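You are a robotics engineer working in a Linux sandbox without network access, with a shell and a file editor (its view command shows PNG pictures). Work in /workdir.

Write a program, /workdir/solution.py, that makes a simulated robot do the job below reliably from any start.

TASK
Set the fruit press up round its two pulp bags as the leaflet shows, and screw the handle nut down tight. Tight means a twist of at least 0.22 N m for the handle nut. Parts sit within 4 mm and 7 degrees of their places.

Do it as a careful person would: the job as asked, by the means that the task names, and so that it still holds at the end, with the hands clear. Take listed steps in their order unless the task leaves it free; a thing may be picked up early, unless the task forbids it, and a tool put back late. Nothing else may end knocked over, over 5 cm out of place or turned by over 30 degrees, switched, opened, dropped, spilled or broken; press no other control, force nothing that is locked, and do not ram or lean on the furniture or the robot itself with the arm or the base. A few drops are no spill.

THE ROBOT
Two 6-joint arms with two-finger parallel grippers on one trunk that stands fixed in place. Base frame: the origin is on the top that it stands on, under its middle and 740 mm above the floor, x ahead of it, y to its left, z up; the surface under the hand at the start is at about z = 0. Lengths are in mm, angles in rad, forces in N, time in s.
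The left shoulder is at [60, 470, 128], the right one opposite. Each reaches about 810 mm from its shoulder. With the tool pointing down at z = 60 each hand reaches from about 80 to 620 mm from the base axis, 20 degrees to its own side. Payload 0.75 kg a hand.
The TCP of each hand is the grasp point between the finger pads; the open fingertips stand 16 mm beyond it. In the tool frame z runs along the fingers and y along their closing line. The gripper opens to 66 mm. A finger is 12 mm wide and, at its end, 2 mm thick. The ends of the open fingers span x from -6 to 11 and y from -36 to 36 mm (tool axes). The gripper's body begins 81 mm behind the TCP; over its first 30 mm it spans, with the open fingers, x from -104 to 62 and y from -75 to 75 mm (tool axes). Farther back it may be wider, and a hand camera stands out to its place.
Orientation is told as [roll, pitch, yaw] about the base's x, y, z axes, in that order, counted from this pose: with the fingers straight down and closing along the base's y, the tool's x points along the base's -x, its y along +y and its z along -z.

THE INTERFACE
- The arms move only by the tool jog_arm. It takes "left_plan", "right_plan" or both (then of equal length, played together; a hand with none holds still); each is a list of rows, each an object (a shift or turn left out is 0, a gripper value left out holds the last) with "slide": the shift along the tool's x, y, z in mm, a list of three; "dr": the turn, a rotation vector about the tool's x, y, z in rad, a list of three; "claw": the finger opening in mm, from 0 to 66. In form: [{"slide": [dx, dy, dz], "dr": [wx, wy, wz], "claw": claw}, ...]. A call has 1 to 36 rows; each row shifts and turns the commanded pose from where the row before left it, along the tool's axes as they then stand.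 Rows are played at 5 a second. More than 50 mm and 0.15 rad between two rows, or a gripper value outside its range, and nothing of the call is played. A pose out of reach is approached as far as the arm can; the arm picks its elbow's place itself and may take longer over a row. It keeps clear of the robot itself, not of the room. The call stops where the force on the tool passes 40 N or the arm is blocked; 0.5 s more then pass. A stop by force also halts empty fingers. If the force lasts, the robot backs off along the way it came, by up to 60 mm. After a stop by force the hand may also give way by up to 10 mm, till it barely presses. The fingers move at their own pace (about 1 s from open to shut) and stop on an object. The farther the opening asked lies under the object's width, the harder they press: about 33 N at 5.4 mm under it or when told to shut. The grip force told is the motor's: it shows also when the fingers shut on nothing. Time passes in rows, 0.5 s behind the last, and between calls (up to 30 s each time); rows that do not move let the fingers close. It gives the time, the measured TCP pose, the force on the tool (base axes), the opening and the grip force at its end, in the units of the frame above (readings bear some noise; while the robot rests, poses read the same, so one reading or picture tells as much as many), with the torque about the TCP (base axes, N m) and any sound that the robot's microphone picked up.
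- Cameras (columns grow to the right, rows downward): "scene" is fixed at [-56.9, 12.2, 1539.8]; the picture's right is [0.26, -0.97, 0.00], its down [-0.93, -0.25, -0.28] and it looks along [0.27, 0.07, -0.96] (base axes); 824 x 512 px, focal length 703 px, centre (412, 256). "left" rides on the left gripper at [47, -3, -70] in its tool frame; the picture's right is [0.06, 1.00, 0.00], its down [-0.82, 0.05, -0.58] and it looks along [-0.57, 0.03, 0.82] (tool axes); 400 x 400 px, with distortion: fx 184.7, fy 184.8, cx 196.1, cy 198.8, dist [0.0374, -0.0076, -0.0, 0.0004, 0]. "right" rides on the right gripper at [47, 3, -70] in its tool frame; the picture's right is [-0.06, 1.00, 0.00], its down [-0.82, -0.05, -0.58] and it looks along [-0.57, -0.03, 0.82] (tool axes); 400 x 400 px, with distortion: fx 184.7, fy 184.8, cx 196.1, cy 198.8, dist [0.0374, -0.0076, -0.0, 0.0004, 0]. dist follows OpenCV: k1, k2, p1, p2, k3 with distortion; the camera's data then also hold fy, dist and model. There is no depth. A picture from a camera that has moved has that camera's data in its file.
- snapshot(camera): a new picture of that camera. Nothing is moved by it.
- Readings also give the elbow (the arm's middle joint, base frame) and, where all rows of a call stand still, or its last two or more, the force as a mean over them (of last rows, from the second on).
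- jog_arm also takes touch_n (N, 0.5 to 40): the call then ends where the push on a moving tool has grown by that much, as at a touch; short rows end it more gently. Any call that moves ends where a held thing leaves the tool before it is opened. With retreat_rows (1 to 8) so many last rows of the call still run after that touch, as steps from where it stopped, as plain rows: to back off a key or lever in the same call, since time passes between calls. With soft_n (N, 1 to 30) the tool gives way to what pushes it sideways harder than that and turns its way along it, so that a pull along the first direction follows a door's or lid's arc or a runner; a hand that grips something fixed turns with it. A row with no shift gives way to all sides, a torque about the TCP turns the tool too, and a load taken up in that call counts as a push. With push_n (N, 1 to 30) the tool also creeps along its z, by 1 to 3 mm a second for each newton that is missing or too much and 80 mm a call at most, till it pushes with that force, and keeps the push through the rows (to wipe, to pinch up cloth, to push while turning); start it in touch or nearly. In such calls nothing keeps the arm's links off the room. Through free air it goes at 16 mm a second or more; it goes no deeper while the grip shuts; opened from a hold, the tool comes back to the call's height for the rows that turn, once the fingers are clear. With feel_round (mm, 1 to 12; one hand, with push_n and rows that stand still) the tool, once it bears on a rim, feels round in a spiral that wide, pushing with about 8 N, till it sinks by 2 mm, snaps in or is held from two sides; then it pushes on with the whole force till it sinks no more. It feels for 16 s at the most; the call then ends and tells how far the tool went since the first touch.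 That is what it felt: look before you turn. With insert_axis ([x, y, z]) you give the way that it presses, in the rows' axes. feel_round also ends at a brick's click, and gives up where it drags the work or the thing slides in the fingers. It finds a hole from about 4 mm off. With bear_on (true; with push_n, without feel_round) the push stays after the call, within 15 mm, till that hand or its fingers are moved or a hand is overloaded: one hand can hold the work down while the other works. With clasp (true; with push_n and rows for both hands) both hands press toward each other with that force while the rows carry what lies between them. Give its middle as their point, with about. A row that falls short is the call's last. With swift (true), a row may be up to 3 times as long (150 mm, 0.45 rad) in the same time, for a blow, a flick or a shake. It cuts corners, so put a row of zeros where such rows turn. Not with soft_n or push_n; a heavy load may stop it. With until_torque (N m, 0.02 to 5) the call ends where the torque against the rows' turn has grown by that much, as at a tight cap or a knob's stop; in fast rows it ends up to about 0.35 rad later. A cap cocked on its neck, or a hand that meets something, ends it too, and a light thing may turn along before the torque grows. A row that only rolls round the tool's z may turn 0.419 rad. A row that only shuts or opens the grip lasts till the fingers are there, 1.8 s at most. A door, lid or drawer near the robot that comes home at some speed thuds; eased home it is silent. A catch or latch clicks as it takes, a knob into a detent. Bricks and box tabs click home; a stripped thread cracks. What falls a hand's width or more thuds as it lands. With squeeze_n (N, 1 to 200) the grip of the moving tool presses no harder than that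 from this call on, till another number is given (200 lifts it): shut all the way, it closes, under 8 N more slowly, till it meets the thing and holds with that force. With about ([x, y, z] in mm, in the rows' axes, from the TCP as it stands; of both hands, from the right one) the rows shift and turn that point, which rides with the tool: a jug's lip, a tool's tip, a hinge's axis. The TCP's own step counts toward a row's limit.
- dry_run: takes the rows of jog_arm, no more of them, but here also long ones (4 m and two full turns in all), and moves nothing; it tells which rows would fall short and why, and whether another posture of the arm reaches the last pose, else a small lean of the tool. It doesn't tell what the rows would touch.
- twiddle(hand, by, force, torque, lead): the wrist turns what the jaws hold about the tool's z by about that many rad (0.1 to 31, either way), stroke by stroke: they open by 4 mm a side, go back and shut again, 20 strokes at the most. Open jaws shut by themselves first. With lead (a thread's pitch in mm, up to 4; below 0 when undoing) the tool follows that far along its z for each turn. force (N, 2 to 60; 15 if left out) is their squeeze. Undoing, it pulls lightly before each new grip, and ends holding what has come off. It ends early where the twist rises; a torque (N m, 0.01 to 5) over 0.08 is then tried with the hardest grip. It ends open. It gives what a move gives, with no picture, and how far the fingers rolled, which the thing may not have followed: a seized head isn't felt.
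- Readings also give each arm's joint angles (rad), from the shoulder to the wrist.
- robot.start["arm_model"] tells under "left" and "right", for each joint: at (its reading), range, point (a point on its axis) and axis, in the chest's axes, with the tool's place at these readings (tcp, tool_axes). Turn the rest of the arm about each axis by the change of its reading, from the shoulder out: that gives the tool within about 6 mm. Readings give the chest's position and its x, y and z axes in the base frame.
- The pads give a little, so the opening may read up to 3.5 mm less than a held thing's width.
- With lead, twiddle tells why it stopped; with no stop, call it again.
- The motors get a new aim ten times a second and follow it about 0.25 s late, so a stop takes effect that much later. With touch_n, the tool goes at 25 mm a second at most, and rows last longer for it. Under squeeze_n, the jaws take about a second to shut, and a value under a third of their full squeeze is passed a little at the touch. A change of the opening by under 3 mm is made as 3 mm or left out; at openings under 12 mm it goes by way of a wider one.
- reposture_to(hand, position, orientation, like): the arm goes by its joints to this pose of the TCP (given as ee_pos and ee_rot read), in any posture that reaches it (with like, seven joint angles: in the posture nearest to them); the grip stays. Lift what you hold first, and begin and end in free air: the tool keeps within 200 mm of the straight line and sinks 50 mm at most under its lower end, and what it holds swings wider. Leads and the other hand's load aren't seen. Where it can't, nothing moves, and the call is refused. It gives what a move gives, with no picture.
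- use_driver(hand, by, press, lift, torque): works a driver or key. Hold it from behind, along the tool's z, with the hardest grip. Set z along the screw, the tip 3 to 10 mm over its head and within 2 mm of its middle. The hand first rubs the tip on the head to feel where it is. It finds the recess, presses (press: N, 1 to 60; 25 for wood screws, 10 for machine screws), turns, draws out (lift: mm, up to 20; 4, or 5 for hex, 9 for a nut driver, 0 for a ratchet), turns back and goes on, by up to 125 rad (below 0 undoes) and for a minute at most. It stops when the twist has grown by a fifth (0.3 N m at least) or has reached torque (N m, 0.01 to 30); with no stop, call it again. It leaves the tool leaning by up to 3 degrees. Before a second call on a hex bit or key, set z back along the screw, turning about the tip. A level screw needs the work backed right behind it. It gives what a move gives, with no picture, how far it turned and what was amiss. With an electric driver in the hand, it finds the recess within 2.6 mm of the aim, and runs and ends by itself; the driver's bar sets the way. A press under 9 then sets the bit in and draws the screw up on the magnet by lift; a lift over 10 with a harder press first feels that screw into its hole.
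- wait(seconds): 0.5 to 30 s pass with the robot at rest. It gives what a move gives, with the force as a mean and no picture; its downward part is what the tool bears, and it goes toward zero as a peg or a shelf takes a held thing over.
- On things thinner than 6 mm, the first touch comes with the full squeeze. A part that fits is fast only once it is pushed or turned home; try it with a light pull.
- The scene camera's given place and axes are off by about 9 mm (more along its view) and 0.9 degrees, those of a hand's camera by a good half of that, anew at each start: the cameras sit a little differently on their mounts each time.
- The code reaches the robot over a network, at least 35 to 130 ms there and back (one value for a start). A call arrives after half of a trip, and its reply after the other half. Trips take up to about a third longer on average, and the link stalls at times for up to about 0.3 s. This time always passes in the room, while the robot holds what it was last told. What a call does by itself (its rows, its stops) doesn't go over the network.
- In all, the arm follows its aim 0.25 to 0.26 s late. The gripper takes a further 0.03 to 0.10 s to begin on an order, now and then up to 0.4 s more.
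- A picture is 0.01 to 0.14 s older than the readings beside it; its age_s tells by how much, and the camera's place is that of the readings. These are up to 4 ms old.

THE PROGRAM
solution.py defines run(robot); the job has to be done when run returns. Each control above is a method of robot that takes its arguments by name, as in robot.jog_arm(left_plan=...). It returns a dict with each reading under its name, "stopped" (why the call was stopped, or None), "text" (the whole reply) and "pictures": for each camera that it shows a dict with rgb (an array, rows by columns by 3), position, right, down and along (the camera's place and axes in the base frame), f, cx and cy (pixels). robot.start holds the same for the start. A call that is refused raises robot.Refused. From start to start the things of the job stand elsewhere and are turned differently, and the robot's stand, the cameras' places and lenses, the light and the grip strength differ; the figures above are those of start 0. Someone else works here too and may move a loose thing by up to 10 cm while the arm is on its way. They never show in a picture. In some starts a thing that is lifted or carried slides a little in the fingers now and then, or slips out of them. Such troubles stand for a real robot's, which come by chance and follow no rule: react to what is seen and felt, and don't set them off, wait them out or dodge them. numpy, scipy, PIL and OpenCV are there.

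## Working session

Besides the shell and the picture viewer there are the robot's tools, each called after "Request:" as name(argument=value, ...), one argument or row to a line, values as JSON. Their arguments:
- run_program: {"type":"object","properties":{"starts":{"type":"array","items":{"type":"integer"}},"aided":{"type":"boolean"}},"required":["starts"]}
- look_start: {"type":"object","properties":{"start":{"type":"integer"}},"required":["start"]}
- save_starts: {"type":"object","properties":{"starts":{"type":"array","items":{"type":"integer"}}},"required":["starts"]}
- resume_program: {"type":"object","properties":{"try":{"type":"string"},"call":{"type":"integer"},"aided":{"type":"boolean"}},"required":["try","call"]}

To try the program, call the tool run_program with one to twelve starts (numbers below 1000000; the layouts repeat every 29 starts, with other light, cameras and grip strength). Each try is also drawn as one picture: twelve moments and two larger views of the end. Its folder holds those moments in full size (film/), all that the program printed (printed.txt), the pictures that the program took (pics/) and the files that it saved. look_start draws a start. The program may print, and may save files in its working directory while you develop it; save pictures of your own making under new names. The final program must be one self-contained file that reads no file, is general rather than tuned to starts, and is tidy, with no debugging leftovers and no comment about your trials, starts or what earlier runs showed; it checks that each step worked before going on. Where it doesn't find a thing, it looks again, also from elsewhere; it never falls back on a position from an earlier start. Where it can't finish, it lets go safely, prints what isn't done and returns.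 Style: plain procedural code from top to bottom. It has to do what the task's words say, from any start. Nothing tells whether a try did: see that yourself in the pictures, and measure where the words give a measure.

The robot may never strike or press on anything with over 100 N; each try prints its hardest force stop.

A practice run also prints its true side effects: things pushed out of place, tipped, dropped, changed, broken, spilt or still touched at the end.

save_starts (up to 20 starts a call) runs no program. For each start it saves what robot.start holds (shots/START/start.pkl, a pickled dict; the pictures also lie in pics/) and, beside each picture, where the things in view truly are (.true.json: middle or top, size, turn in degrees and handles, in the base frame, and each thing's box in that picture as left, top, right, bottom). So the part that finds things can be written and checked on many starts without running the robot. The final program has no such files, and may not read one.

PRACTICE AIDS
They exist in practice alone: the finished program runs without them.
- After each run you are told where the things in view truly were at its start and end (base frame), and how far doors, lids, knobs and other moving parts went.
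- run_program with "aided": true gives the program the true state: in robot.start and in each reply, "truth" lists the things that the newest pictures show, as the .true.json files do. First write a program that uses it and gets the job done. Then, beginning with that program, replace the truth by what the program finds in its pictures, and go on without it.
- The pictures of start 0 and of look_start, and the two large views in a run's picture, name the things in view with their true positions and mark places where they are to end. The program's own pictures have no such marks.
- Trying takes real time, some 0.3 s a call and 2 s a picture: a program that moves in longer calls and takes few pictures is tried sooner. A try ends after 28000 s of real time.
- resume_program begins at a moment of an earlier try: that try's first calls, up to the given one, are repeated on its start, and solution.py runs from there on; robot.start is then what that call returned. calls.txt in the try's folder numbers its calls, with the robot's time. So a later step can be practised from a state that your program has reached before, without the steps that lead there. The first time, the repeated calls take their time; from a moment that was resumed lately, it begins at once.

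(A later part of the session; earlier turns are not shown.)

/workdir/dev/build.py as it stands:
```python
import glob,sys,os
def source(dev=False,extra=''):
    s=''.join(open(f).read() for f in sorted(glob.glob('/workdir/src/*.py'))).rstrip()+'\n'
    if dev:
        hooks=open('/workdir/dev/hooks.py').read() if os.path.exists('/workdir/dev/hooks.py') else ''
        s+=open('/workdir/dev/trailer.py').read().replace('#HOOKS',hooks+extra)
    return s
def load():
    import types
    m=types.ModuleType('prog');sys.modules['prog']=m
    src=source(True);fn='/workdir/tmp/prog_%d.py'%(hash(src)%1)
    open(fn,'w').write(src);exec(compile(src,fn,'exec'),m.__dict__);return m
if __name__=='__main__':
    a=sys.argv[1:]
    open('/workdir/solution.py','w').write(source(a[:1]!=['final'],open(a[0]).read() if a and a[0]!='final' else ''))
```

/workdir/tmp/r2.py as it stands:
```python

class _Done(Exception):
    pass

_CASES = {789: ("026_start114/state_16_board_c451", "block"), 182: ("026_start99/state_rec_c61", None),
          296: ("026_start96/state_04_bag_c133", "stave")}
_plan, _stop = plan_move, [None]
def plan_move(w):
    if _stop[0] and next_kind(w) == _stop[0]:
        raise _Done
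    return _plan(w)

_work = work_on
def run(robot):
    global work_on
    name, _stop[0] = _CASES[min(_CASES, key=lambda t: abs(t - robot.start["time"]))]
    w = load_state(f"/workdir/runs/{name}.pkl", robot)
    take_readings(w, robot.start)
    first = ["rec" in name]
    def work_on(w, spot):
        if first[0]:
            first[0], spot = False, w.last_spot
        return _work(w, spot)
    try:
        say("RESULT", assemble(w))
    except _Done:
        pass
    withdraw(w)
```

```bash
cd /workdir && cat src/80_plan.py
```

```text
# ---------------------------------------------------------------- ways to hold the things

PAD_CENTRE = np.array([4, 0, 9.0])
GAPE = 11.0
ROUND = range(0, 360, 30)

# Grips for a thing that stands: the pads' x and y, the lowest z of the fingertips, the tool's
# azimuths, the width between the pads and a price for being second best.
GRIPS = {
    "floor": [(x, y, 7.5, [azimuth], 56.5, 0) for x, azimuth in ((-5, 0), (5, 180)) for y in (-51.75, 51.75)]
             + [(0, 34, 7.5, [-90], 17, 10), (0, -34, 7.5, [90], 17, 10)],
    "bag": [(0.2 - y * y / 400, y, 73, [90, -90], 41 - y * y / 200, abs(y) / 20)
            for y in (-19, 0, 19)],
    "stave": [(-1.9, 0, 96, [90, -90], 9.2, 0), (-2.5, 0, 92, [0, 180], 42, 0.5),
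              (-2.1, -12, 96, [90], 9, 3), (-2.1, 12, 96, [-90], 9, 3)],
    "hoop": [(0, y, 7.6, [0, 180], 22.7, 0) for y in (-82.15, 82.15)],
    "board": [(-5.5, y, 19, ROUND, 9.8, 0) for y in (-26, 26)],
    "block": [(x, 0, 15, [0, 180], 24, 0) for x in (-22, 0, 22)]
             + [(-28, 0, 22, [0], 24, 4), (28, 0, 22, [180], 24, 4)],
    "plate": [(0, y, 5, [90, -90], 40, abs(y) / 60) for y in (-28, -15, 0, 15, 28)],
    "washer": [(0, 0, 2, ROUND, 41, 0)],
    "nut": [(0, 0, z, [-25, 0, 25, 155, 180, 205], 35, price) for z, price in ((14, 0), (21, 3))]}

# Where a thing can be pinched from any side: the x, y and z of the middle between the pads, the
# closing axis, turns about the thing's z that give more such places, the width and a price.
PINCHES = {
    "floor": [([0], [34], [13], X, (0, 180), 17, 5), ([77.5], [0], [18], X, range(0, 360, 45), 5, 7),
              ([0], [50.3], [5], Y, (0, 180), 59.4, 1), ([73], [0], [12], Z, ROUND, 24, 5)],
    "bag": [([0], [0], (24, 46, 68), X, [0], 41, 0), ([-0.7], (-19, 19), (24, 68), X, [0], 39, 3)],
    "stave": [([-1.5], [0], range(15, 100, 15), Y, [0], 42, 0), ([-1.9], [0], [103], X, [0], 9, 1),
              ([-0.5], (-12, 0, 12), (12, 45, 80), X, [0], 12, 1)],
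    "hoop": [([0], [82.15], [9], Y, (0, 180), 22.7, 0), ([0], [82], [9], X, (0, 180), 11, 5),
             ([71.8], [0], [9], X, ROUND, 2, 4)],
    "board": [([-1.3], (-18, 18), [8], X, [0], 55, 1), ([-18], (-42, -24, 24, 42), [8], Z, [0], 15.6, 1),
              ([12], (-20, 0, 20), [8], Z, [0], 15.6, 1)],
    "block": [((-30, -12, 12, 30), [0], [17], Y, [0], 24, 0), ((-33, -12, 12, 33), [0], [17], Z, [0], 34, 1)],
    "plate": [([0], (-38, -15, 15, 38), [11], X, [0], 40, 0), ([0], (-38, -20, 20, 38), [11], Z, [0], 22, 1)],
    "washer": [([0], [0], [5.5], X, ROUND, 41, 0), ([14], [0], [5.5], Z, ROUND, 11, 1)],
    "nut": [([0], [0], (6, 17, 28), Y, (-25, 0, 25), 35, 0), ([0], (-10, 10), [17], Z, [0], 34, 1),
            ((-28, 28), [0], [16], Y, [0], 10, 4), ((-28, 28), [0], [16], Z, [0], 10, 4)]}
CLOSING = {X: turn(Z, np.pi / 2), Y: np.eye(4), Z: turn(X, np.pi / 2)}


def grip_set(poses, holds, widths, openings, prices):
    """Grips: the tool's poses in the thing's frame before and after the fingers shut, and so on."""
    return Record(poses=poses, holds=holds, widths=widths, openings=openings, prices=prices)


def subset(grips, keep):
    return Record(**{name: values[keep] for name, values in vars(grips).items()})


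def hand_fits(shape, grips):
    """Which grips keep the open hand off the thing."""
    gaps = cKDTree(shape.skin).query(apply(grips.poses, hand_centres(grips.openings)),
                                     distance_upper_bound=25)[0] - HAND[:, 3]
    return gaps.min(1) > 1


def tilt_price(tools):
    return (np.arccos(np.clip(-tools[:, Z, Z], -1, 1)) / (50 * DEG)) ** 2


def tip_heights(tools, openings):
    """How high the lower fingertip is."""
    return apply(tools, corners((-1, 9), [0], [16]))[..., Z].min(-1) - abs(tools[..., Z, Y]) * openings / 2


def usual_grips(kind, shape):
    poses, facts = [], []
    for x, y, lowest, azimuths, width, price in GRIPS[kind]:
        for azimuth, tilt, roll in corners(azimuths, range(0, 81, 10), (0, 180)) * DEG:
            tool = leaning(azimuth, tilt, roll)
            pad = apply(tool, PAD_CENTRE)[0]
            poses.append(shift(x - pad[X], y - pad[Y], lowest - tip_heights(tool, 0)) @ tool)
            facts.append((width, price))
    poses, (widths, prices) = np.array(poses), np.transpose(facts)
    grips = grip_set(poses, poses, widths, np.minimum(widths + GAPE, WIDE_OPEN), prices + tilt_price(poses))
    return subset(grips, hand_fits(shape, grips))


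def all_pinches(w, kind):
    """Tool poses in the thing's frame, widths and prices: the usual grips, and all round each pinch."""
    usual = w.grips[kind]
    too_shallow = 4 if kind == "bag" else 0
    poses = list(usual.poses)
    facts = list(zip(usual.widths, usual.prices - tilt_price(usual.poses) + too_shallow))
    for xs, ys, zs, axis, turns, width, price in PINCHES[kind]:
        for middle in corners(xs, ys, zs):
            about, side, roll = corners(turns, np.arange(0, 360, 12), (0, 180)).T * DEG
            poses += list(turn(Z, about) @ shift(*middle) @ CLOSING[axis] @ turn(Y, side)
                          @ turn(Z, roll) @ shift(*-PAD_CENTRE))
            facts += [(width, price)] * len(about)
    return np.array(poses), *np.transpose(facts)


def fit_for_use(thing, grips):
    """Those grips that keep the hand off the thing; one that lies may be stood up either way round."""
    grips = subset(grips, hand_fits(thing.shape, grips))
    if thing.kind in REVERSIBLE and not standing(thing.pose):
        grips = subset(grips, np.arange(2 * len(grips.poses)) // 2)
        grips.holds[1::2] = flips(thing.shape)[1] @ grips.holds[1::2]
    return grips


def awkward_grips(w, thing, slants):
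    """Grips for a thing however it lies; the fingers meet it at these slants and turn it as they shut."""
    holds, widths, prices = all_pinches(w, thing.kind)
    pinch, slant = np.indices((len(holds), len(slants))).reshape(2, -1)
    degrees = Rotation.from_matrix(slants[:, :3, :3]).magnitude()[slant] / DEG
    openings = np.minimum(widths[pinch] + GAPE + degrees / 2, WIDE_OPEN)
    tools = thing.pose @ holds[pinch] @ slants[slant]
    rise = np.clip(apply(thing.pose, thing.shape.skin)[:, Z].min() + 1.5 - tip_heights(tools, openings), 0, None)
    holds = holds[pinch] @ shift(x=rise * tools[:, Z, X], z=rise * tools[:, Z, Z])
    grips = grip_set(inv(thing.pose) @ shift(z=rise) @ tools, holds, widths[pinch], openings,
                     prices[pinch] + tilt_price(tools) + rise / 5 + degrees / 8)
    return fit_for_use(thing, subset(grips, (rise < 7) & (tools[:, Z, Z] < 0.1)))


def grip_slants():
    """Turns of the tool away from a grip, about its pads."""
    pivots = [(Z, angle) for angle in range(8, 49, 8)] + [(X, angle) for angle in (12, 24, 30)]
    return np.array([shift(*PAD_CENTRE) @ turn(axis, sense * angle * DEG) @ shift(*(0, aside, 0) - PAD_CENTRE)
                     for axis, angle in pivots for sense in (1, -1) for aside in (-7, 0, 7)])


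def rocking_grips(bag):
    """Grips for a bag on its round back: one finger goes under its side, the other rocks it onto that one."""
    hull, poses, holds, prices = shift(-31), [], [], []
    level, lowest = hull @ turn(Z, -np.arcsin(bag.pose[Z, Y])), apply(bag.pose, bag.shape.skin)[:, Z].min()
    for side, tilt, roll in corners((1, -1), (40, 43, 46), (0, 180)):
        rock = level @ shift(y=7 * side) @ turn(Z, -side * (90 - tilt) * DEG) @ inv(hull)
        for skew, along, _ in corners(range(-30, 31, 10), (-10, 0, 10), [0]):
            hold = (shift(0.2, 0, 46 + along) @ turn(X, (skew - 90 * side) * DEG)
                    @ turn(Z, (90 + roll) * DEG) @ shift(*-PAD_CENTRE))
            tool = bag.pose @ rock @ hold
            hold = hold @ shift(z=(lowest + 1 - tip_heights(tool, WIDE_OPEN)) / tool[Z, Z])
            poses.append(rock @ hold)
            holds.append(hold)
            prices.append(abs(tilt - 42) / 4 + (skew / 15) ** 2 + abs(along) / 10)
    widths = np.full(len(poses), 41.0)
    return fit_for_use(bag, grip_set(np.array(poses), np.array(holds), widths,
                                     np.full_like(widths, WIDE_OPEN), np.array(prices)))


# ---------------------------------------------------------------- planning

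STANDOFF, LIFT = 70.0, 38.0
OVER_TABLE = np.array([45, 28, 0])

# In the leaflet's order. For each kind: its offset from the spindle and height over the tray, the
# turns about the spindle that give its places, and the stations on the way there, each as the
# distance outward from the place, the height above it and the outward lean in degrees. The first
# two are clear of the press; at the last the fingers open. A board goes in aslant, so that its rim
# spreads the staves; the hoop is let go once it is round their tips.
STEPS = {kind: Record(offset=offset, turns=turns, stations=stations)
         for kind, offset, turns, stations in (
    ("floor", (0, 0, 1.2), [0], [(0, 216, 0), (0, 11, 0), (0, 0, 0)]),
    ("bag", (31.5, 0, 7), [0, 180], [(30, 39, 0), (0, 20, 0), (0, 0, 0)]),
    ("stave", (66.5, 0, 7.2), range(0, 360, 45), [(28, 33, 0), (0, 21, 0), (0, 0, 0)]),
    ("hoop", (0, 0, 101.6), [0], [(0, 118, 0), (0, 31, 0), (0, 19.5, 0)]),
    ("board", (29.5, 0, 99.3), [0, 180],
     [(20, 55, 20), (-2.4, 42, 20), (-2.4, 14, 20), (0.7, 18, 0), (0, 0, 0)]),
    ("block", (0, 26, 115), [0, 180], [(18, 42, 0), (0, 28, 0), (0, 0, 0)]),
    ("plate", (0, 0, 149.1), [0], [(0, 70, 0), (0, 59, 0), (0, 0, 0)]),
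    ("washer", (0, 0, 171), [0], [(0, 48, 0), (0, 37, 0), (0, 0, 0)]),
    ("nut", (0, 0, 194.6), [0], [(0, 26, 0), (0, 14, 0), (0, 0, 0)]))}


def next_kind(w):
    """The first kind in the leaflet's order that is not all in place."""
    for kind in STEPS:
        if sum(thing.placed for thing in of_kind(w, kind)) < KINDS[kind].count:
            return kind
    return None


def loose_things(w):
    return [thing for thing in w.things if thing.kind in STEPS and not thing.placed]


def free_places(w, kind):
    """The places still open to this kind; each is a list of poses that look alike."""
    step, alike = STEPS[kind], np.arange(0, 360, max(KINDS[kind].period, 60)) * DEG
    if kind == "nut":
        alike = np.arange(0, 360, 30) * DEG
    places = [w.tray @ turn(Z, angle * DEG) @ shift(*step.offset) @ turn(Z, alike)
              for angle in step.turns]
    taken = [thing.pose[:3, 3] for thing in of_kind(w, kind) if thing.placed]
    return [place for place in places if all(norm(place[0, :3, 3] - spot) > 15 for spot in taken)]


def sits_in(thing, seat, leeway=1.0):
    """Whether the thing is within the allowed 4 mm and 7 degrees of a seat, times the leeway."""
    middle = shift(*thing.shape.middle)
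    offset = inv(seat @ middle) @ thing.pose @ middle
    if thing.kind in ("washer", "nut"):
        offset = offset @ turn(Z, -heading(offset))
    error = pose_step(offset)
    return norm(error[:3]) < 4 * leeway and norm(error[3:]) < 7 * DEG * leeway


def stations_to(w, kind, seat):
    """Where a thing pauses on its way to a seat in the press."""
    outward = unit((seat - w.tray)[:2, 3])
    return np.array([shift(*(out * outward), up) @ seat @ turn(Y, lean * DEG)
                     for out, up, lean in STEPS[kind].stations])


def on_spindle(w, thing):
    """Whether the spindle passes through the thing."""
    spindle = apply(inv(thing.pose) @ w.tray, corners([0], [0], range(8, 205, 4)))
    inside = ((spindle > thing.shape.low) & (spindle < thing.shape.high)).all(1)
    return not any(STEPS[thing.kind].offset[:2]) and inside.any()


def way_out(w, thing):
    """The shift that takes a thing clear of all round it with the least scraping."""
    if standing(thing.pose):
        return shift(z=LIFT)
    skin = some_points(thing.shape, thing.pose, 300)
    if on_spindle(w, thing):
        return shift(z=w.tray[Z, 3] + 222 - skin[:, Z].min())
    ways = unit(np.vstack([(0, 0, 1), circle(1, 0.15, 8), circle(1, 1.2, 8)]))
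    ways = np.vstack([length * ways for length in (LIFT, 70, 110)])
    gaps = make_room(w, [thing]).query(skin + np.linspace(0, ways, 13)[1:, :, None],
                                       distance_upper_bound=12)[0]
    lengths = norm(ways, axis=1)
    prices = ((gaps < 2.5).mean((0, 2)) * lengths * 4 + 0.5 * np.clip(12 - gaps[-1].min(1), 0, None)
              + lengths / 25 + norm(ways[:, :2], axis=1) / 20)
    return shift(*ways[prices.argmin()])


def strain(joints):
    """A price for postures near the ends of the joints' ranges; infinite beyond them."""
    slack = np.minimum(joints - JOINT_LOW, JOINT_HIGH - joints)
    return np.nan_to_num((3 * np.clip(1 - slack / 0.3, 0, 1) ** 2).sum(-1), nan=np.inf)


def rate(room, arm, tools, openings, kind):
    """A price for each row of tool poses that a hand with such a thing is to pass through."""
    joints = reach(arm, tools)
    prices = (strain(joints) + burden(arm, joints, kind)).max(1)
    prices[~(abs(np.diff(joints, axis=1)).max((1, 2)) < 1.2)] = np.inf
    gaps = np.full(len(tools), FAR)
    for k in range(tools.shape[1]):
        alive = np.flatnonzero(np.isfinite(prices))
        for first in range(0, len(alive), 500):
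            rows = alive[first:first + 500]
            gaps[rows] = np.minimum(gaps[rows], clearance(
                room, arm, joints[rows, k], openings[rows], far=14))
        prices[gaps < 0.5] = np.inf
    marks = np.array([(0, 0, 0), (40, 0, -100.0)])
    for failure in arm.failures:
        apart = norm(apply(tools, marks) - apply(failure, marks), axis=(2, 3)).min(1)
        prices += 5 * np.exp(-(apart / 50) ** 2)
    return prices + 6 * np.clip(1 - gaps / 14, 0, 1) ** 3


def pick_tools(pose, grips, lift=shift(z=LIFT)):
    """For each grip, the tool's way: looking, nearing, gripping and lifting."""
    tools = pose @ grips
    return np.stack([tools @ shift(z=-STANDOFF), tools @ shift(z=-25), tools, lift @ tools], -3)


def put_tools(stations, holds):
    """For each grip, the tool's way: through the stations and back from the last."""
    poses = [stations[0], (stations[0] + stations[1]) / 2, *stations[1:]]
    return np.stack([pose @ holds for pose in poses]
                    + [poses[-1] @ holds @ shift(z=-back) for back in (20, 55)], -3)


def pick_prices(w, thing, grips):
    """The price of picking the thing up, for each arm and grip."""
    room, tools = make_room(w, [thing]), pick_tools(thing.pose, grips.poses, way_out(w, thing))
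    return grips.prices + [rate(room, arm, tools, grips.openings, thing.kind) for arm in w.arms]


def put_prices(w, room, kind, place, grips):
    """The price of putting a thing in this place, for each of its seats, each arm and each grip."""
    return np.array([[rate(room, arm, put_tools(stations_to(w, kind, seat), grips.holds),
                           np.minimum(grips.widths + GAPE, WIDE_OPEN), kind)
                      for arm in w.arms] for seat in place])


def cheapest(prices, count=1):
    """The indices of the lowest finite prices."""
    order = np.argsort(prices, axis=None)[:count]
    return [np.unravel_index(k, prices.shape) for k in order if np.isfinite(prices.flat[k])]
< truncated lines 292-296 >
...arm], grip=grips.poses[grip], hold=grips.holds[grip],
                  width=grips.widths[grip], opening=grips.openings[grip], lift=way_out(w, thing),
                  seat=seat, stations=stations, goal=goal, usual=grips is w.grips[thing.kind])


def move_to_press(w, thing, grips, place, prices):
    """The move with the lowest of these prices, which go by seat, arm and grip; or None."""
    for seat, arm, grip in cheapest(prices):
        return make_move(w, thing, grips, arm, grip, place[seat],
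                         stations_to(w, thing.kind, place[seat]), "press")
    return None


def free_spots(shape, stance, room):
    """Poses in which a thing could rest on the open table, and a price for each."""
    spots = corners(np.arange(130, 650, 25), np.arange(-400, 401, 25), [15])
    reach_out = norm(apply(stance, shape.skin)[:, :2], axis=1).max()
    gaps = np.min([room.query(spots + (0, 0, up), distance_upper_bound=250)[0]
                   for up in (0, 50, 100)], 0) - reach_out
    spots, gaps = spots[gaps > 18], gaps[gaps > 18]
    poses = shift(*spots.T[:2])[:, None] @ turn(Z, np.arange(0, 360, 20) * DEG) @ stance
    return poses.reshape(-1, 4, 4), np.repeat(3 * np.clip(1 - gaps / 80, 0, 1) ** 2, poses.shape[1])


def move_to_table(w, thing, grips, firsts, seconds=None, stance=np.eye(4)):
    """A move to a spot on the table, in this stance, or None.

    firsts are the prices of taking the thing now, by arm and grip. If it is to be taken up again,
    seconds are the prices of going on with each of the usual grips.
    """
    room = make_room(w, [thing])
    spots, crowding = free_spots(thing.shape, stance, room)
    lowest = (apply(stance @ grips.holds, hand_centres(grips.openings))[..., Z] - HAND[:, 3]).min(1)
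    legs = [(grips, np.where(lowest > -2, firsts + tilt_price(stance @ grips.holds), np.inf))]
    if seconds is not None:
        legs.append((w.grips[thing.kind], seconds))
    hope, tables = crowding + norm((spots - thing.pose)[:, :3, 3], axis=1) / 400, []
    for held, prices in legs:
        options = cheapest(prices, 16)
        totals = np.reshape([prices[arm, grip] + sum(
            strain(reach(w.arms[arm], spots @ held.holds[grip] @ shift(z=-back))) for back in (0, STANDOFF))
            for arm, grip in options], (len(options), len(spots)))
        tables.append((held, prices, options, totals))
        hope = hope + totals.min(0, initial=np.inf)
    best, move = np.inf, None
    for (spot,) in cheapest(hope + np.random.default_rng(0).uniform(0, 1, len(hope)), 120):
        price, choices = crowding[spot], []
        for held, prices, options, totals in tables:
            arm, grip = options[totals[:, spot].argmin()]
            price += prices[arm, grip] + rate(room, w.arms[arm], pick_tools(
                spots[spot], held.holds[[grip]]), held.openings[[grip]], thing.kind)[0]
            choices.append((arm, grip))
        if price < best:
            best, move = price, (*choices[0], spots[spot], shift(z=OVER_TABLE) @ spots[spot])
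    return move and make_move(w, thing, grips, *move, "table")


def meeting_poses(thing, room):
    """Poses of all kinds in the open air between the arms, and a price for each."""
    random = np.random.default_rng(0)
    middles = random.uniform((150, -180, 130), (520, 180, 380), (20000, 3))
    middles = middles[room.query(middles)[0] > thing.shape.radius + 40]
    poses = shift(*middles.T)
    poses[:, :3, :3] = Rotation.from_quat(random.normal(size=(len(poses), 4))).as_matrix()
    return poses @ shift(*-thing.shape.middle), middles[:, Z] / 100


def move_to_hand(w, thing, grips, firsts, seconds):
    """A move that hands the thing to the other hand, which takes it with a usual grip; or None."""
    room, usual, backs = make_room(w, [thing]), w.grips[thing.kind], shift(z=[0, -25, -STANDOFF])
    meetings, heights = meeting_poses(thing, room)
    pairs = np.full(firsts.shape + usual.prices.shape, np.inf)
    for arm, grip in cheapest(firsts, 60):
        hand = apply(grips.holds[grip] @ backs[:2], hand_centres(grips.widths[grip] + GAPE))
        giver, free = cKDTree(ball_skin(hand, HAND[:, 3])), np.isfinite(seconds[1 - arm])
        gaps = (giver.query(apply(usual.poses[free], hand_centres(usual.openings[free])),
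                            distance_upper_bound=45)[0] - HAND[:, 3]).min(1, initial=20)
        pairs[arm, grip, free] = (firsts[arm, grip] + seconds[1 - arm, free]
                                  + np.where(gaps > 4, 60 / (gaps + 2).clip(1), np.inf))
    best, move = np.inf, None
    for arm, grip, take in cheapest(pairs + np.random.default_rng(0).uniform(0, 1.5, pairs.shape), 30):
        giver, taker = w.arms[arm], w.arms[1 - arm]
        gives, takes = grips.holds[grip] @ backs, usual.poses[take] @ backs
        hope = heights + strain(reach(giver, meetings @ gives[0])) + strain(reach(taker, meetings @ takes[0]))
        for (k,) in cheapest(hope, 6):
            price = pairs[arm, grip, take] + heights[k] + rate(
                room, giver, (meetings[k] @ gives)[None], grips.openings[[grip]], thing.kind)[0] + rate(
                room, taker, (meetings[k] @ takes)[None], usual.openings[[take]], thing.kind)[0]
            if price < best:
                best, move = price, make_move(w, thing, grips, arm, grip, meetings[k], None, "hand")
                move.onward = make_move(w, thing, usual, 1 - arm, take, None, None, None)
    return move


def onward_prices(w, thing):
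    """The price of going on with each arm and usual grip, once the thing has been set right."""
    usual = w.grips[thing.kind]
    if thing.kind != next_kind(w):
        return np.array([usual.prices, usual.prices])
    room = make_room(w, [thing])
    return usual.prices + np.min([put_prices(w, room, thing.kind, place, usual).min(0)
                                  for place in free_places(w, thing.kind)], 0)


def plan_with(w, thing, grips, firsts, to_press):
    """A move with one of these grips: into the press, else upright onto the table, else to the other hand."""
    best = np.argsort(firsts.min(0))[:400]
    best = best[np.isfinite(firsts.min(0)[best])]
    if not len(best):
        return None
    grips, firsts = subset(grips, best), firsts[:, best]
    if to_press and thing.kind == next_kind(w):
        room, places = make_room(w, [thing]), free_places(w, thing.kind)
        prices = np.array([firsts + put_prices(w, room, thing.kind, place, grips) for place in places])
        for place, *_ in cheapest(prices):
            return move_to_press(w, thing, grips, places[place], prices[place])
    seconds = onward_prices(w, thing)
    return (move_to_table(w, thing, grips, firsts, seconds)
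            or move_to_hand(w, thing, grips, firsts, seconds))


def plan_awkward(w, thing):
    """A move for a thing that has fallen, or that no usual grip can take; or None."""
    for slants in (np.eye(4)[None], grip_slants()):
        on_its_back = thing.kind == "bag" and thing.pose[Z, X] < -0.95 and len(slants) > 1
        grips = rocking_grips(thing) if on_its_back else awkward_grips(w, thing, slants)
        move = len(grips.poses) and plan_with(w, thing, grips, pick_prices(w, thing, grips), True)
        if move:
            return move
    return None


def plan_held(w, arm, to_press):
    """A move for what the arm holds; if there is no better one, it is laid down as it lay or as it hangs."""
    thing, hold, width = arm.load, inv(arm.grip)[None], np.array([arm.held_width + 2])
    grips = grip_set(hold, hold, width, np.minimum(width + GAPE, WIDE_OPEN), np.zeros(1))
    firsts = np.array([[0 if item is arm else np.inf] for item in w.arms])
    move = plan_with(w, thing, grips, firsts, to_press)
    for pose in (arm.stance, thing.pose):
        stance = shift(*-apply(pose, thing.shape.middle)[0]) @ pose
        stance = shift(z=-apply(stance, thing.shape.skin)[:, Z].min()) @ stance
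        move = move or move_to_table(w, thing, grips, firsts, None, stance)
    return move


def plan_standing(w, things):
    """A move for one of these standing things of a kind: into the press, or to a new grip; or None."""
    kind = things[0].kind
    places, usual = free_places(w, kind), w.grips[kind]
    picks = [pick_prices(w, thing, usual) for thing in things]
    room = make_room(w, [thing for thing in things if kind != "stave"])
    puts = [put_prices(w, room, kind, place, usual) for place in places]
    direct = np.array([[(pick + put).min() for put in puts] for pick in picks])
    indirect = np.array([[pick.min() + (put + usual.prices).min() + 5 + 10 * thing.regrips for put in puts]
                         for thing, pick in zip(things, picks)])
    pairs = list(zip(*linear_sum_assignment(np.minimum(np.minimum(direct, indirect), 100))))
    moves = [(direct[i, j], move_to_press(w, things[i], usual, places[j], picks[i] + puts[j]))
             for i, j in pairs if direct[i, j] <= indirect[i, j] and np.isfinite(direct[i, j])]
    if moves:
        return min(moves, key=lambda item: item[0] - item[1].width / 10)[1]
    for i, j in sorted(pairs, key=lambda pair: indirect[pair]):
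        move = move_to_table(w, things[i], usual, picks[i], puts[j].min(0) + usual.prices)
        if move:
            return move
    return None


def with_things(w, things):
    return Record(**{**vars(w), "things": things})


def plan_fetch(w):
    """A move that fetches a later part which the growing press would put out of reach, or None."""
    for thing in loose_things(w):
        if next_kind(w) not in ("bag", "stave") or thing.kind in ("bag", "stave") or thing.regrips > 1:
            continue
        earlier, usual = list(STEPS)[:list(STEPS).index(thing.kind)], w.grips[thing.kind]
        coming = [make_thing(w, part, place[0]) for part in earlier for place in free_places(w, part)]
        staying = [item for item in w.things if item.placed or item.kind not in earlier]
        later = pick_prices(with_things(w, staying + coming), thing, usual).min()
        if later < 13:
            continue
        now, crowded, move = pick_prices(w, thing, usual), with_things(w, w.things + coming), None
        if now.min() < later - 4:
            move = move_to_table(crowded, thing, usual, now, onward_prices(w, thing))
        elif np.isinf(later):
            move = plan_awkward(w, thing)
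        if move:
            return move
    return None


def plan_move(w):
    """The next move: for what is in a hand, else for what has fallen, else for the leaflet's next part."""
    for arm in w.arms:
        if arm.load:
            return plan_held(w, arm, True)
    due = [thing for thing in loose_things(w) if thing.kind == next_kind(w)]
    fallen = [thing for thing in loose_things(w) if not standing(thing.pose)]
    ready = [thing for thing in due if standing(thing.pose)]
    for thing in sorted(fallen, key=lambda thing: -middle_of(thing)[Z]):
        move = plan_awkward(w, thing)
        if move:
            return move
    move = plan_fetch(w) or ready and plan_standing(w, ready)
    for thing in sorted(ready, key=lambda thing: thing.regrips):
        move = move or plan_awkward(w, thing)
    return move or None


# ---------------------------------------------------------------- choosing where to look from

def holder_postures(move):
    """The postures that the working arm passes through as it picks the thing up and puts it down."""
    tools = [[move.arm.tool] if move.thing.held else pick_tools(move.thing.pose, move.grip, move.lift)]
    if move.goal == "hand":
        return solve_joints(move.arm, np.vstack(tools + [[move.seat @ move.hold]]))
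    return solve_joints(move.arm, np.vstack(tools + [put_tools(move.stations, move.hold)]))


def cameras_on(arm, target, distances, tilts):
    """Postures from which the arm's camera has the target in its picture, above the fingers."""
    azimuth, tilt, roll, distance = np.array([(a * DEG, t * DEG, r * DEG, d) for a in range(0, 360, 20)
                                              for t in tilts for r in (0, 90, 180, 270)
                                              for d in distances]).T
    joints = reach(arm, shift(*target) @ leaning(azimuth, tilt, roll)
                   @ shift(*(np.outer((0.26, 0, -0.97), distance) - arm.mount[:3, 3:])))
    return joints[strain(joints) < 2.5]


def visible_share(w, arms, points, scene):
    """How many of the points the first arm's camera would see, with the arms standing so."""
    view = Record(arm=arms[0], lens=arms[0].lens, joints=arms[0].joints,
                  pose=tool_pose(arms[0], arms[0].joints) @ arms[0].mount)
    view.near = robot_depth(Record(arms=arms), view, (400, 400))
    points = apply(inv(view.pose), points)
    return (in_sight(view, points)[1] & ~hidden(view, points, scene)).mean()


def posed(arm, joints, opening):
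    return Record(**{**vars(arm), "joints": joints, "opening": opening})


def plan_view(w, arm, other, room, scene, points, taken, lowest=0):
    """A posture from which the arm's camera sees the points well, and not from the places taken."""
    target = points.mean(0)
    joints = np.vstack([arm.joints, cameras_on(arm, target, (170, 220, 280, 350), (25, 42, 58, 72))])
    tools = tool_pose(arm, joints)
    rays = target - (tools @ arm.mount)[:, :3, 3]
    squash = (1, 1, 0.5)
    cosines = unit(rays * squash) @ unit((target - np.reshape(taken, (-1, 3))) * squash).T
    sameness = np.where(cosines < 0.97, np.abs(cosines) ** (2 * len(taken)), np.inf).sum(1)
    gaps = clearance(room, arm, joints, WIDE_OPEN, far=45)
    open_air = (gaps > 20) & (tools[:, Z, 3] > lowest) & (tools[:, X, 3] > 70)
    prices = (strain(joints) + norm(rays, axis=1) / 90 + 2.5 * sameness
              + np.where(open_air, (45 - gaps) / 20, np.inf)
              + np.sqrt(norm((joints - arm.joints) * JOINT_LEVERS, axis=1) / 700))
    best, choice = np.inf, None
    for (k,) in cheapest(prices, 60):
        if prices[k] < best:
            share = visible_share(w, [posed(arm, joints[k], WIDE_OPEN), other], points, scene)
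            if prices[k] + 7 * (1 - share) < best and share > 0.1:
                best, choice = prices[k] + 7 * (1 - share), joints[k]
    return choice


def plan_watch(w, move):
    """A posture from which the free hand's camera sees the thing arrive, from another side."""
    skin = some_points(move.thing.shape, np.eye(4))
    postures = holder_postures(move)
    holder = posed(move.arm, solve_joints(move.arm, move.stations[1] @ move.hold), move.width)
    room = make_room(w, extra=[arm_skin(holder, postures, move.opening), apply(move.thing.pose, skin),
                               *apply(move.stations, skin)])
    return plan_view(w, other_arm(w, move.arm), holder, room,
                     [thing for thing in w.things if thing is not move.thing],
                     apply(move.stations[[0, 1, 1]], skin).reshape(-1, 3),
                     [(tool_pose(holder, holder.joints) @ holder.mount)[:3, 3]])
```

```bash
cd /workdir && python dev/build.py tmp/r2.py && ls runs | tail -8
```

```text
031_start124
031_start125
031_start126
031_start127
032_start96
033_start96
034_start96
035_start96
```

Request:
resume_program(
  try="026_start96",
  call=131,
)

```text
start 96: the program ran to its end; ended at 400 s after 59 calls; force stops 0; side effects: none; picture: runs/036_start96/film.png
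truly, at the start (base frame, mm): press base middle [400.0, 92.0, 124.0], turned -91.0 degrees; cage floor middle [325.0, 325.0, 12.0], turned -90.0 degrees; oak stave middle [411.0, 521.0, 60.0], turned -50.0 degrees; oak stave middle [621.0, 580.0, 60.0], turned 176.0 degrees; oak stave middle [511.0, 258.0, 68.0], turned 58.0 degrees; oak stave middle [633.0, 494.0, 60.0], turned -65.0 degrees; oak stave middle [544.0, 505.0, 68.0], turned -90.0 degrees; oak stave middle [438.0, 275.0, 60.0], turned -45.0 degrees; oak stave middle [145.0, 348.0, 60.0], turned -32.0 degrees; oak stave middle [548.0, 613.0, 60.0], turned 9.0 degrees; cage hoop middle [269.0, 554.0, 9.0], turned 64.0 degrees; pulp bag middle [639.0, 112.0, 46.0], turned -134.0 degrees; half-moon board middle [344.0, -228.0, 20.0], turned 96.0 degrees; press block middle [169.0, -65.0, 17.0], turned 12.0 degrees; pulp bag middle [521.0, -157.0, 46.0], turned -59.0 degrees; half-moon board middle [487.0, -391.0, 20.0], turned 112.0 degrees
truly, at the end (base frame, mm): press base middle [400.0, 92.0, 124.0], turned -91.0 degrees; cage floor middle [405.0, 92.0, 62.0], turned -92.0 degrees; oak stave middle [411.0, 521.0, 60.0], turned -50.0 degrees; oak stave middle [621.0, 580.0, 60.0], turned 176.0 degrees; oak stave middle [511.0, 258.0, 68.0], turned 58.0 degrees; oak stave middle [633.0, 494.0, 60.0], turned -65.0 degrees; oak stave middle [544.0, 505.0, 68.0], turned -90.0 degrees; oak stave middle [438.0, 275.0, 60.0], turned -45.0 degrees; oak stave middle [145.0, 348.0, 60.0], turned -32.0 degrees; oak stave middle [548.0, 613.0, 60.0], turned 9.0 degrees; cage hoop middle [269.0, 554.0, 9.0], turned 64.0 degrees; pulp bag middle [437.0, 91.0, 102.0], turned -91.0 degrees; half-moon board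 middle [344.0, -228.0, 20.0], turned 96.0 degrees; press block middle [169.0, -65.0, 17.0], turned 12.0 degrees; pulp bag middle [375.0, 91.0, 102.0], turned 89.0 degrees; half-moon board middle [487.0, -391.0, 20.0], turned 112.0 degrees
[59 400s] END cpu 9 MB 237
```

```bash
cd /workdir && cut -c1-220 runs/036_start96/trace.txt | head -70
```

```text
[0 296] RECOVER None None
[0 296] ==== MOVE 1 bag left table AWKWARD slant 30 tilt 38/24 w 41 from [642. 121.  46.] to [155. 175.   0.] lift [ 0.  0. 38.] cpu 3
[0 296]    route 37 pts mingap 16
[2 310] travel True left err 1.9
[3 310] locate (-1.0 -0.5 0.8 | -0.3 0.2 -0.3) merit 0.92
[4 312]    glide 36 err [-0.9  1.2 -0.6] F [-3.1  2.7 -0.2] Tz 0.00
[5 314]    glide 32 err [ 0.2 -0.3 -0.2] F [-4.   2.2  0. ] Tz -0.01
[5 314] settle 0 calls 0.4
[6 315] fingers left 0 -> 52.4
[7 317]    glide 38 err [ -3.9   1.3 -10.4] F [ 1.5 -0.3 -4. ] Tz -0.03
[8 318]    glide 9 err [0.9 0.1 4. ] F [ 0.7 -0.3 -4.3] Tz -0.02
[8 318] settle 1 calls 1.5
[9 318] seek_load (-2.4 0.5 -3.5 | 2.5 -0.8 -2.2)
[9 318] fit (-4.3 0.8 -2.1 | -0.7 3.3 0.9) sup 0.53 n 231 views 0.58/272(-0.1 -1.4 1.7 | 0.1 -0.0 0.1)
[9 318] ==== MOVE 2 bag left table held tilt 38/26 w 50 from [648. 115.  90.] to [155. 175.   0.] lift [ 0.  0. 38.] cpu 3
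[9 318]    route 25 pts mingap 50
[10 322] travel True right err 3.2
[10 322]    route 59 pts mingap 14
[11 330] travel True left err 4.3
[13 330] fit (-5.2 -0.9 -2.5 | -0.2 2.6 2.6) sup 0.53 n 290 views 0.54/342(-1.5 1.1 1.8 | -0.1 -0.1 -0.0) 0.57/780(-0.8 -1.2 1.0 | -0.0 0.1 0.2)
[14 332]    glide 6 err [-0.8  0.6 -1.9] F [ 0.4 -3.1 -3.4] Tz 0.05
[14 332] settle 1 calls 2.0
[15 333]    glide 15 err [ 0.3 -0.1  3.1] F [-0.1 -0.6 -1.1] Tz 0.06
[16 334]    glide 2 err [ 0.7 -0.4 -1.1] F [ 0.  -0.3 -1.7] Tz 0.00
[16 334] settle 1 calls 1.0
[18 334] fit (-5.5 0.4 -1.0 | 0.2 4.0 2.5) sup 0.39 n 284 views 0.41/359(-0.4 1.1 2.2 | -0.1 -0.2 -0.1) 0.59/775(-0.8 -1.8 0.6 | -0.1 0.1 0.1)
[19 336]    glide 2 err [-1.3  0.9 -1.6] F [-0.3 -3.6 -4.7] Tz 0.06
[20 337]    glide 2 err [ 0.2 -0.2 -0.3] F [-0.4 -2.7 -3.1] Tz 0.07
[20 337] settle 2 calls 0.4
[22 337] fit (-1.7 -3.7 -2.3 | -4.4 2.4 0.6) sup 0.36 n 273 views 0.42/409(1.3 0.3 3.1 | -0.1 -0.4 0.0) 0.62/771(-0.5 -1.8 -0.7 | 0.0 0.1 0.1)
[23 339]    glide 4 err [-0.9 -0.7  1.4] F [ 0.2  1.7 -3. ] Tz -0.04
[24 340]    glide 1 err [-0.6 -0.4  0.5] F [ 0.5  2.1 -2.3] Tz 0.00
[24 340] settle 2 calls 1.2
[26 340] fit (-1.0 6.7 0.5 | 6.8 2.6 -1.2) sup 0.88 n 247 views 0.75/465(0.0 0.5 2.1 | -0.2 -0.3 0.2) 0.63/768(-0.8 -1.3 -0.1 | 0.1 0.1 0.0)
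[27 342]    glide 4 err [-0.5  1.5 -1.1] F [ 0.1 -3.5 -3. ] Tz 0.00
[28 343]    glide 1 err [ 0.4 -0.7 -1.2] F [ 0.1 -3.3 -2.5] Tz 0.01
[28 343] settle 2 calls 1.0
[29 345]    glide 9 err [-0.1 -0.1  2.1] F [-0.3 -0.9 -1.8] Tz 0.05
[30 346]    glide 7 err [-0.6  0.4  0.3] F [ 0.3  0.3 -1.8] Tz 0.07
[31 347]    glide 7 err [ 0.   0.1 -0.1] F [-0.8 -0.4 -1.9] Tz 0.06
[32 349]    glide 7 err [ 0.4 -0.6  0.1] F [-1.8 -0.6  2.5] Tz 0.07
[32 349] lower True (0.5 -0.3 -0.0 | -0.2 -0.0 -0.2)
[33 350] fingers left 60.6 -> 60.0
[34 352]    glide 55 err [ 0.1 -0.3 -0.5] F [ 0.1  0.  -1.1] Tz -0.05
[35 352] locate (1.6 1.4 1.3 | -0.1 0.1 0.5) merit 0.88
[35 352] ==== MOVE 3 bag left press usual tilt 30/30 w 39 from [157. 176.  47.] to [439.  98.  56.] lift [ 0.  0. 38.] cpu 5
[35 352]    route 41 pts mingap 12
[36 360] travel True left err 2.3
[36 360]    route 34 pts mingap 56
[37 365] travel True right err 5.1
[38 365] locate (-0.7 -0.9 0.8 | -0.1 -0.0 -0.7) merit 0.87
[39 366]    glide 39 err [-0.9 -0.3  1.4] F [ 0.5 -0.3  1.3] Tz -0.04
[40 368]    glide 33 err [-0.4  0.1 -0.6] F [-0.3  0.5  1.8] Tz -0.08
[40 368] settle 0 calls 0.6
[41 369] fingers left 0 -> 39.6
[42 371]    glide 38 err [-0.9  1.6 -3. ] F [ 0.4 -1.4 -5. ] Tz 0.06
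[42 371] settle 0 calls 1.7
[42 371]    route 51 pts mingap 18
[43 379] travel True left err 2.9
[45 379] fit (1.5 -1.5 0.4 | -0.2 -0.1 0.0) sup 0.88 n 245 views 0.61/853(-1.0 -0.9 1.0 | -0.0 -0.2 0.0) 0.61/1244(0.3 0.1 0.9 | -0.1 -0.0 0.0)
[46 380]    glide 2 err [-0.8  0.6 -1.8] F [ 1.3 -0.6 -2.7] Tz 0.00
[46 380] settle 1 calls 1.3
[47 382]    glide 35 err [ 0.9  0.2 -1. ] F [ 4.4 -2.8 -3.4] Tz -0.03
[47 382] settle 0 calls 1.1
[49 382] fit (-0.8 0.1 -0.3 | 0.5 0.1 0.1) sup 0.79 n 251 views 0.68/823(-0.0 -1.3 1.5 | -0.1 -0.3 -0.2) 0.58/1267(0.6 0.2 1.3 | -0.1 -0.1 0.0)
[49 382] settle 0 calls 0.8
[50 384]    glide 9 err [-0.3 -0.7  2.9] F [-0.1 -0.1 -1.2] Tz 0.01
[51 386]    glide 6 err [-0.1 -0.5  0.5] F [ 0.3 -0.5 -1.5] Tz -0.08
[52 387]    glide 6 err [-1.  -0.3 -0. ] F [ 0.2 -0.3 -1.2] Tz -0.07
[53 388]    glide 3 err [0.  0.5 1.3] F [-1.6 -0.6 -0.4] Tz -0.02
```

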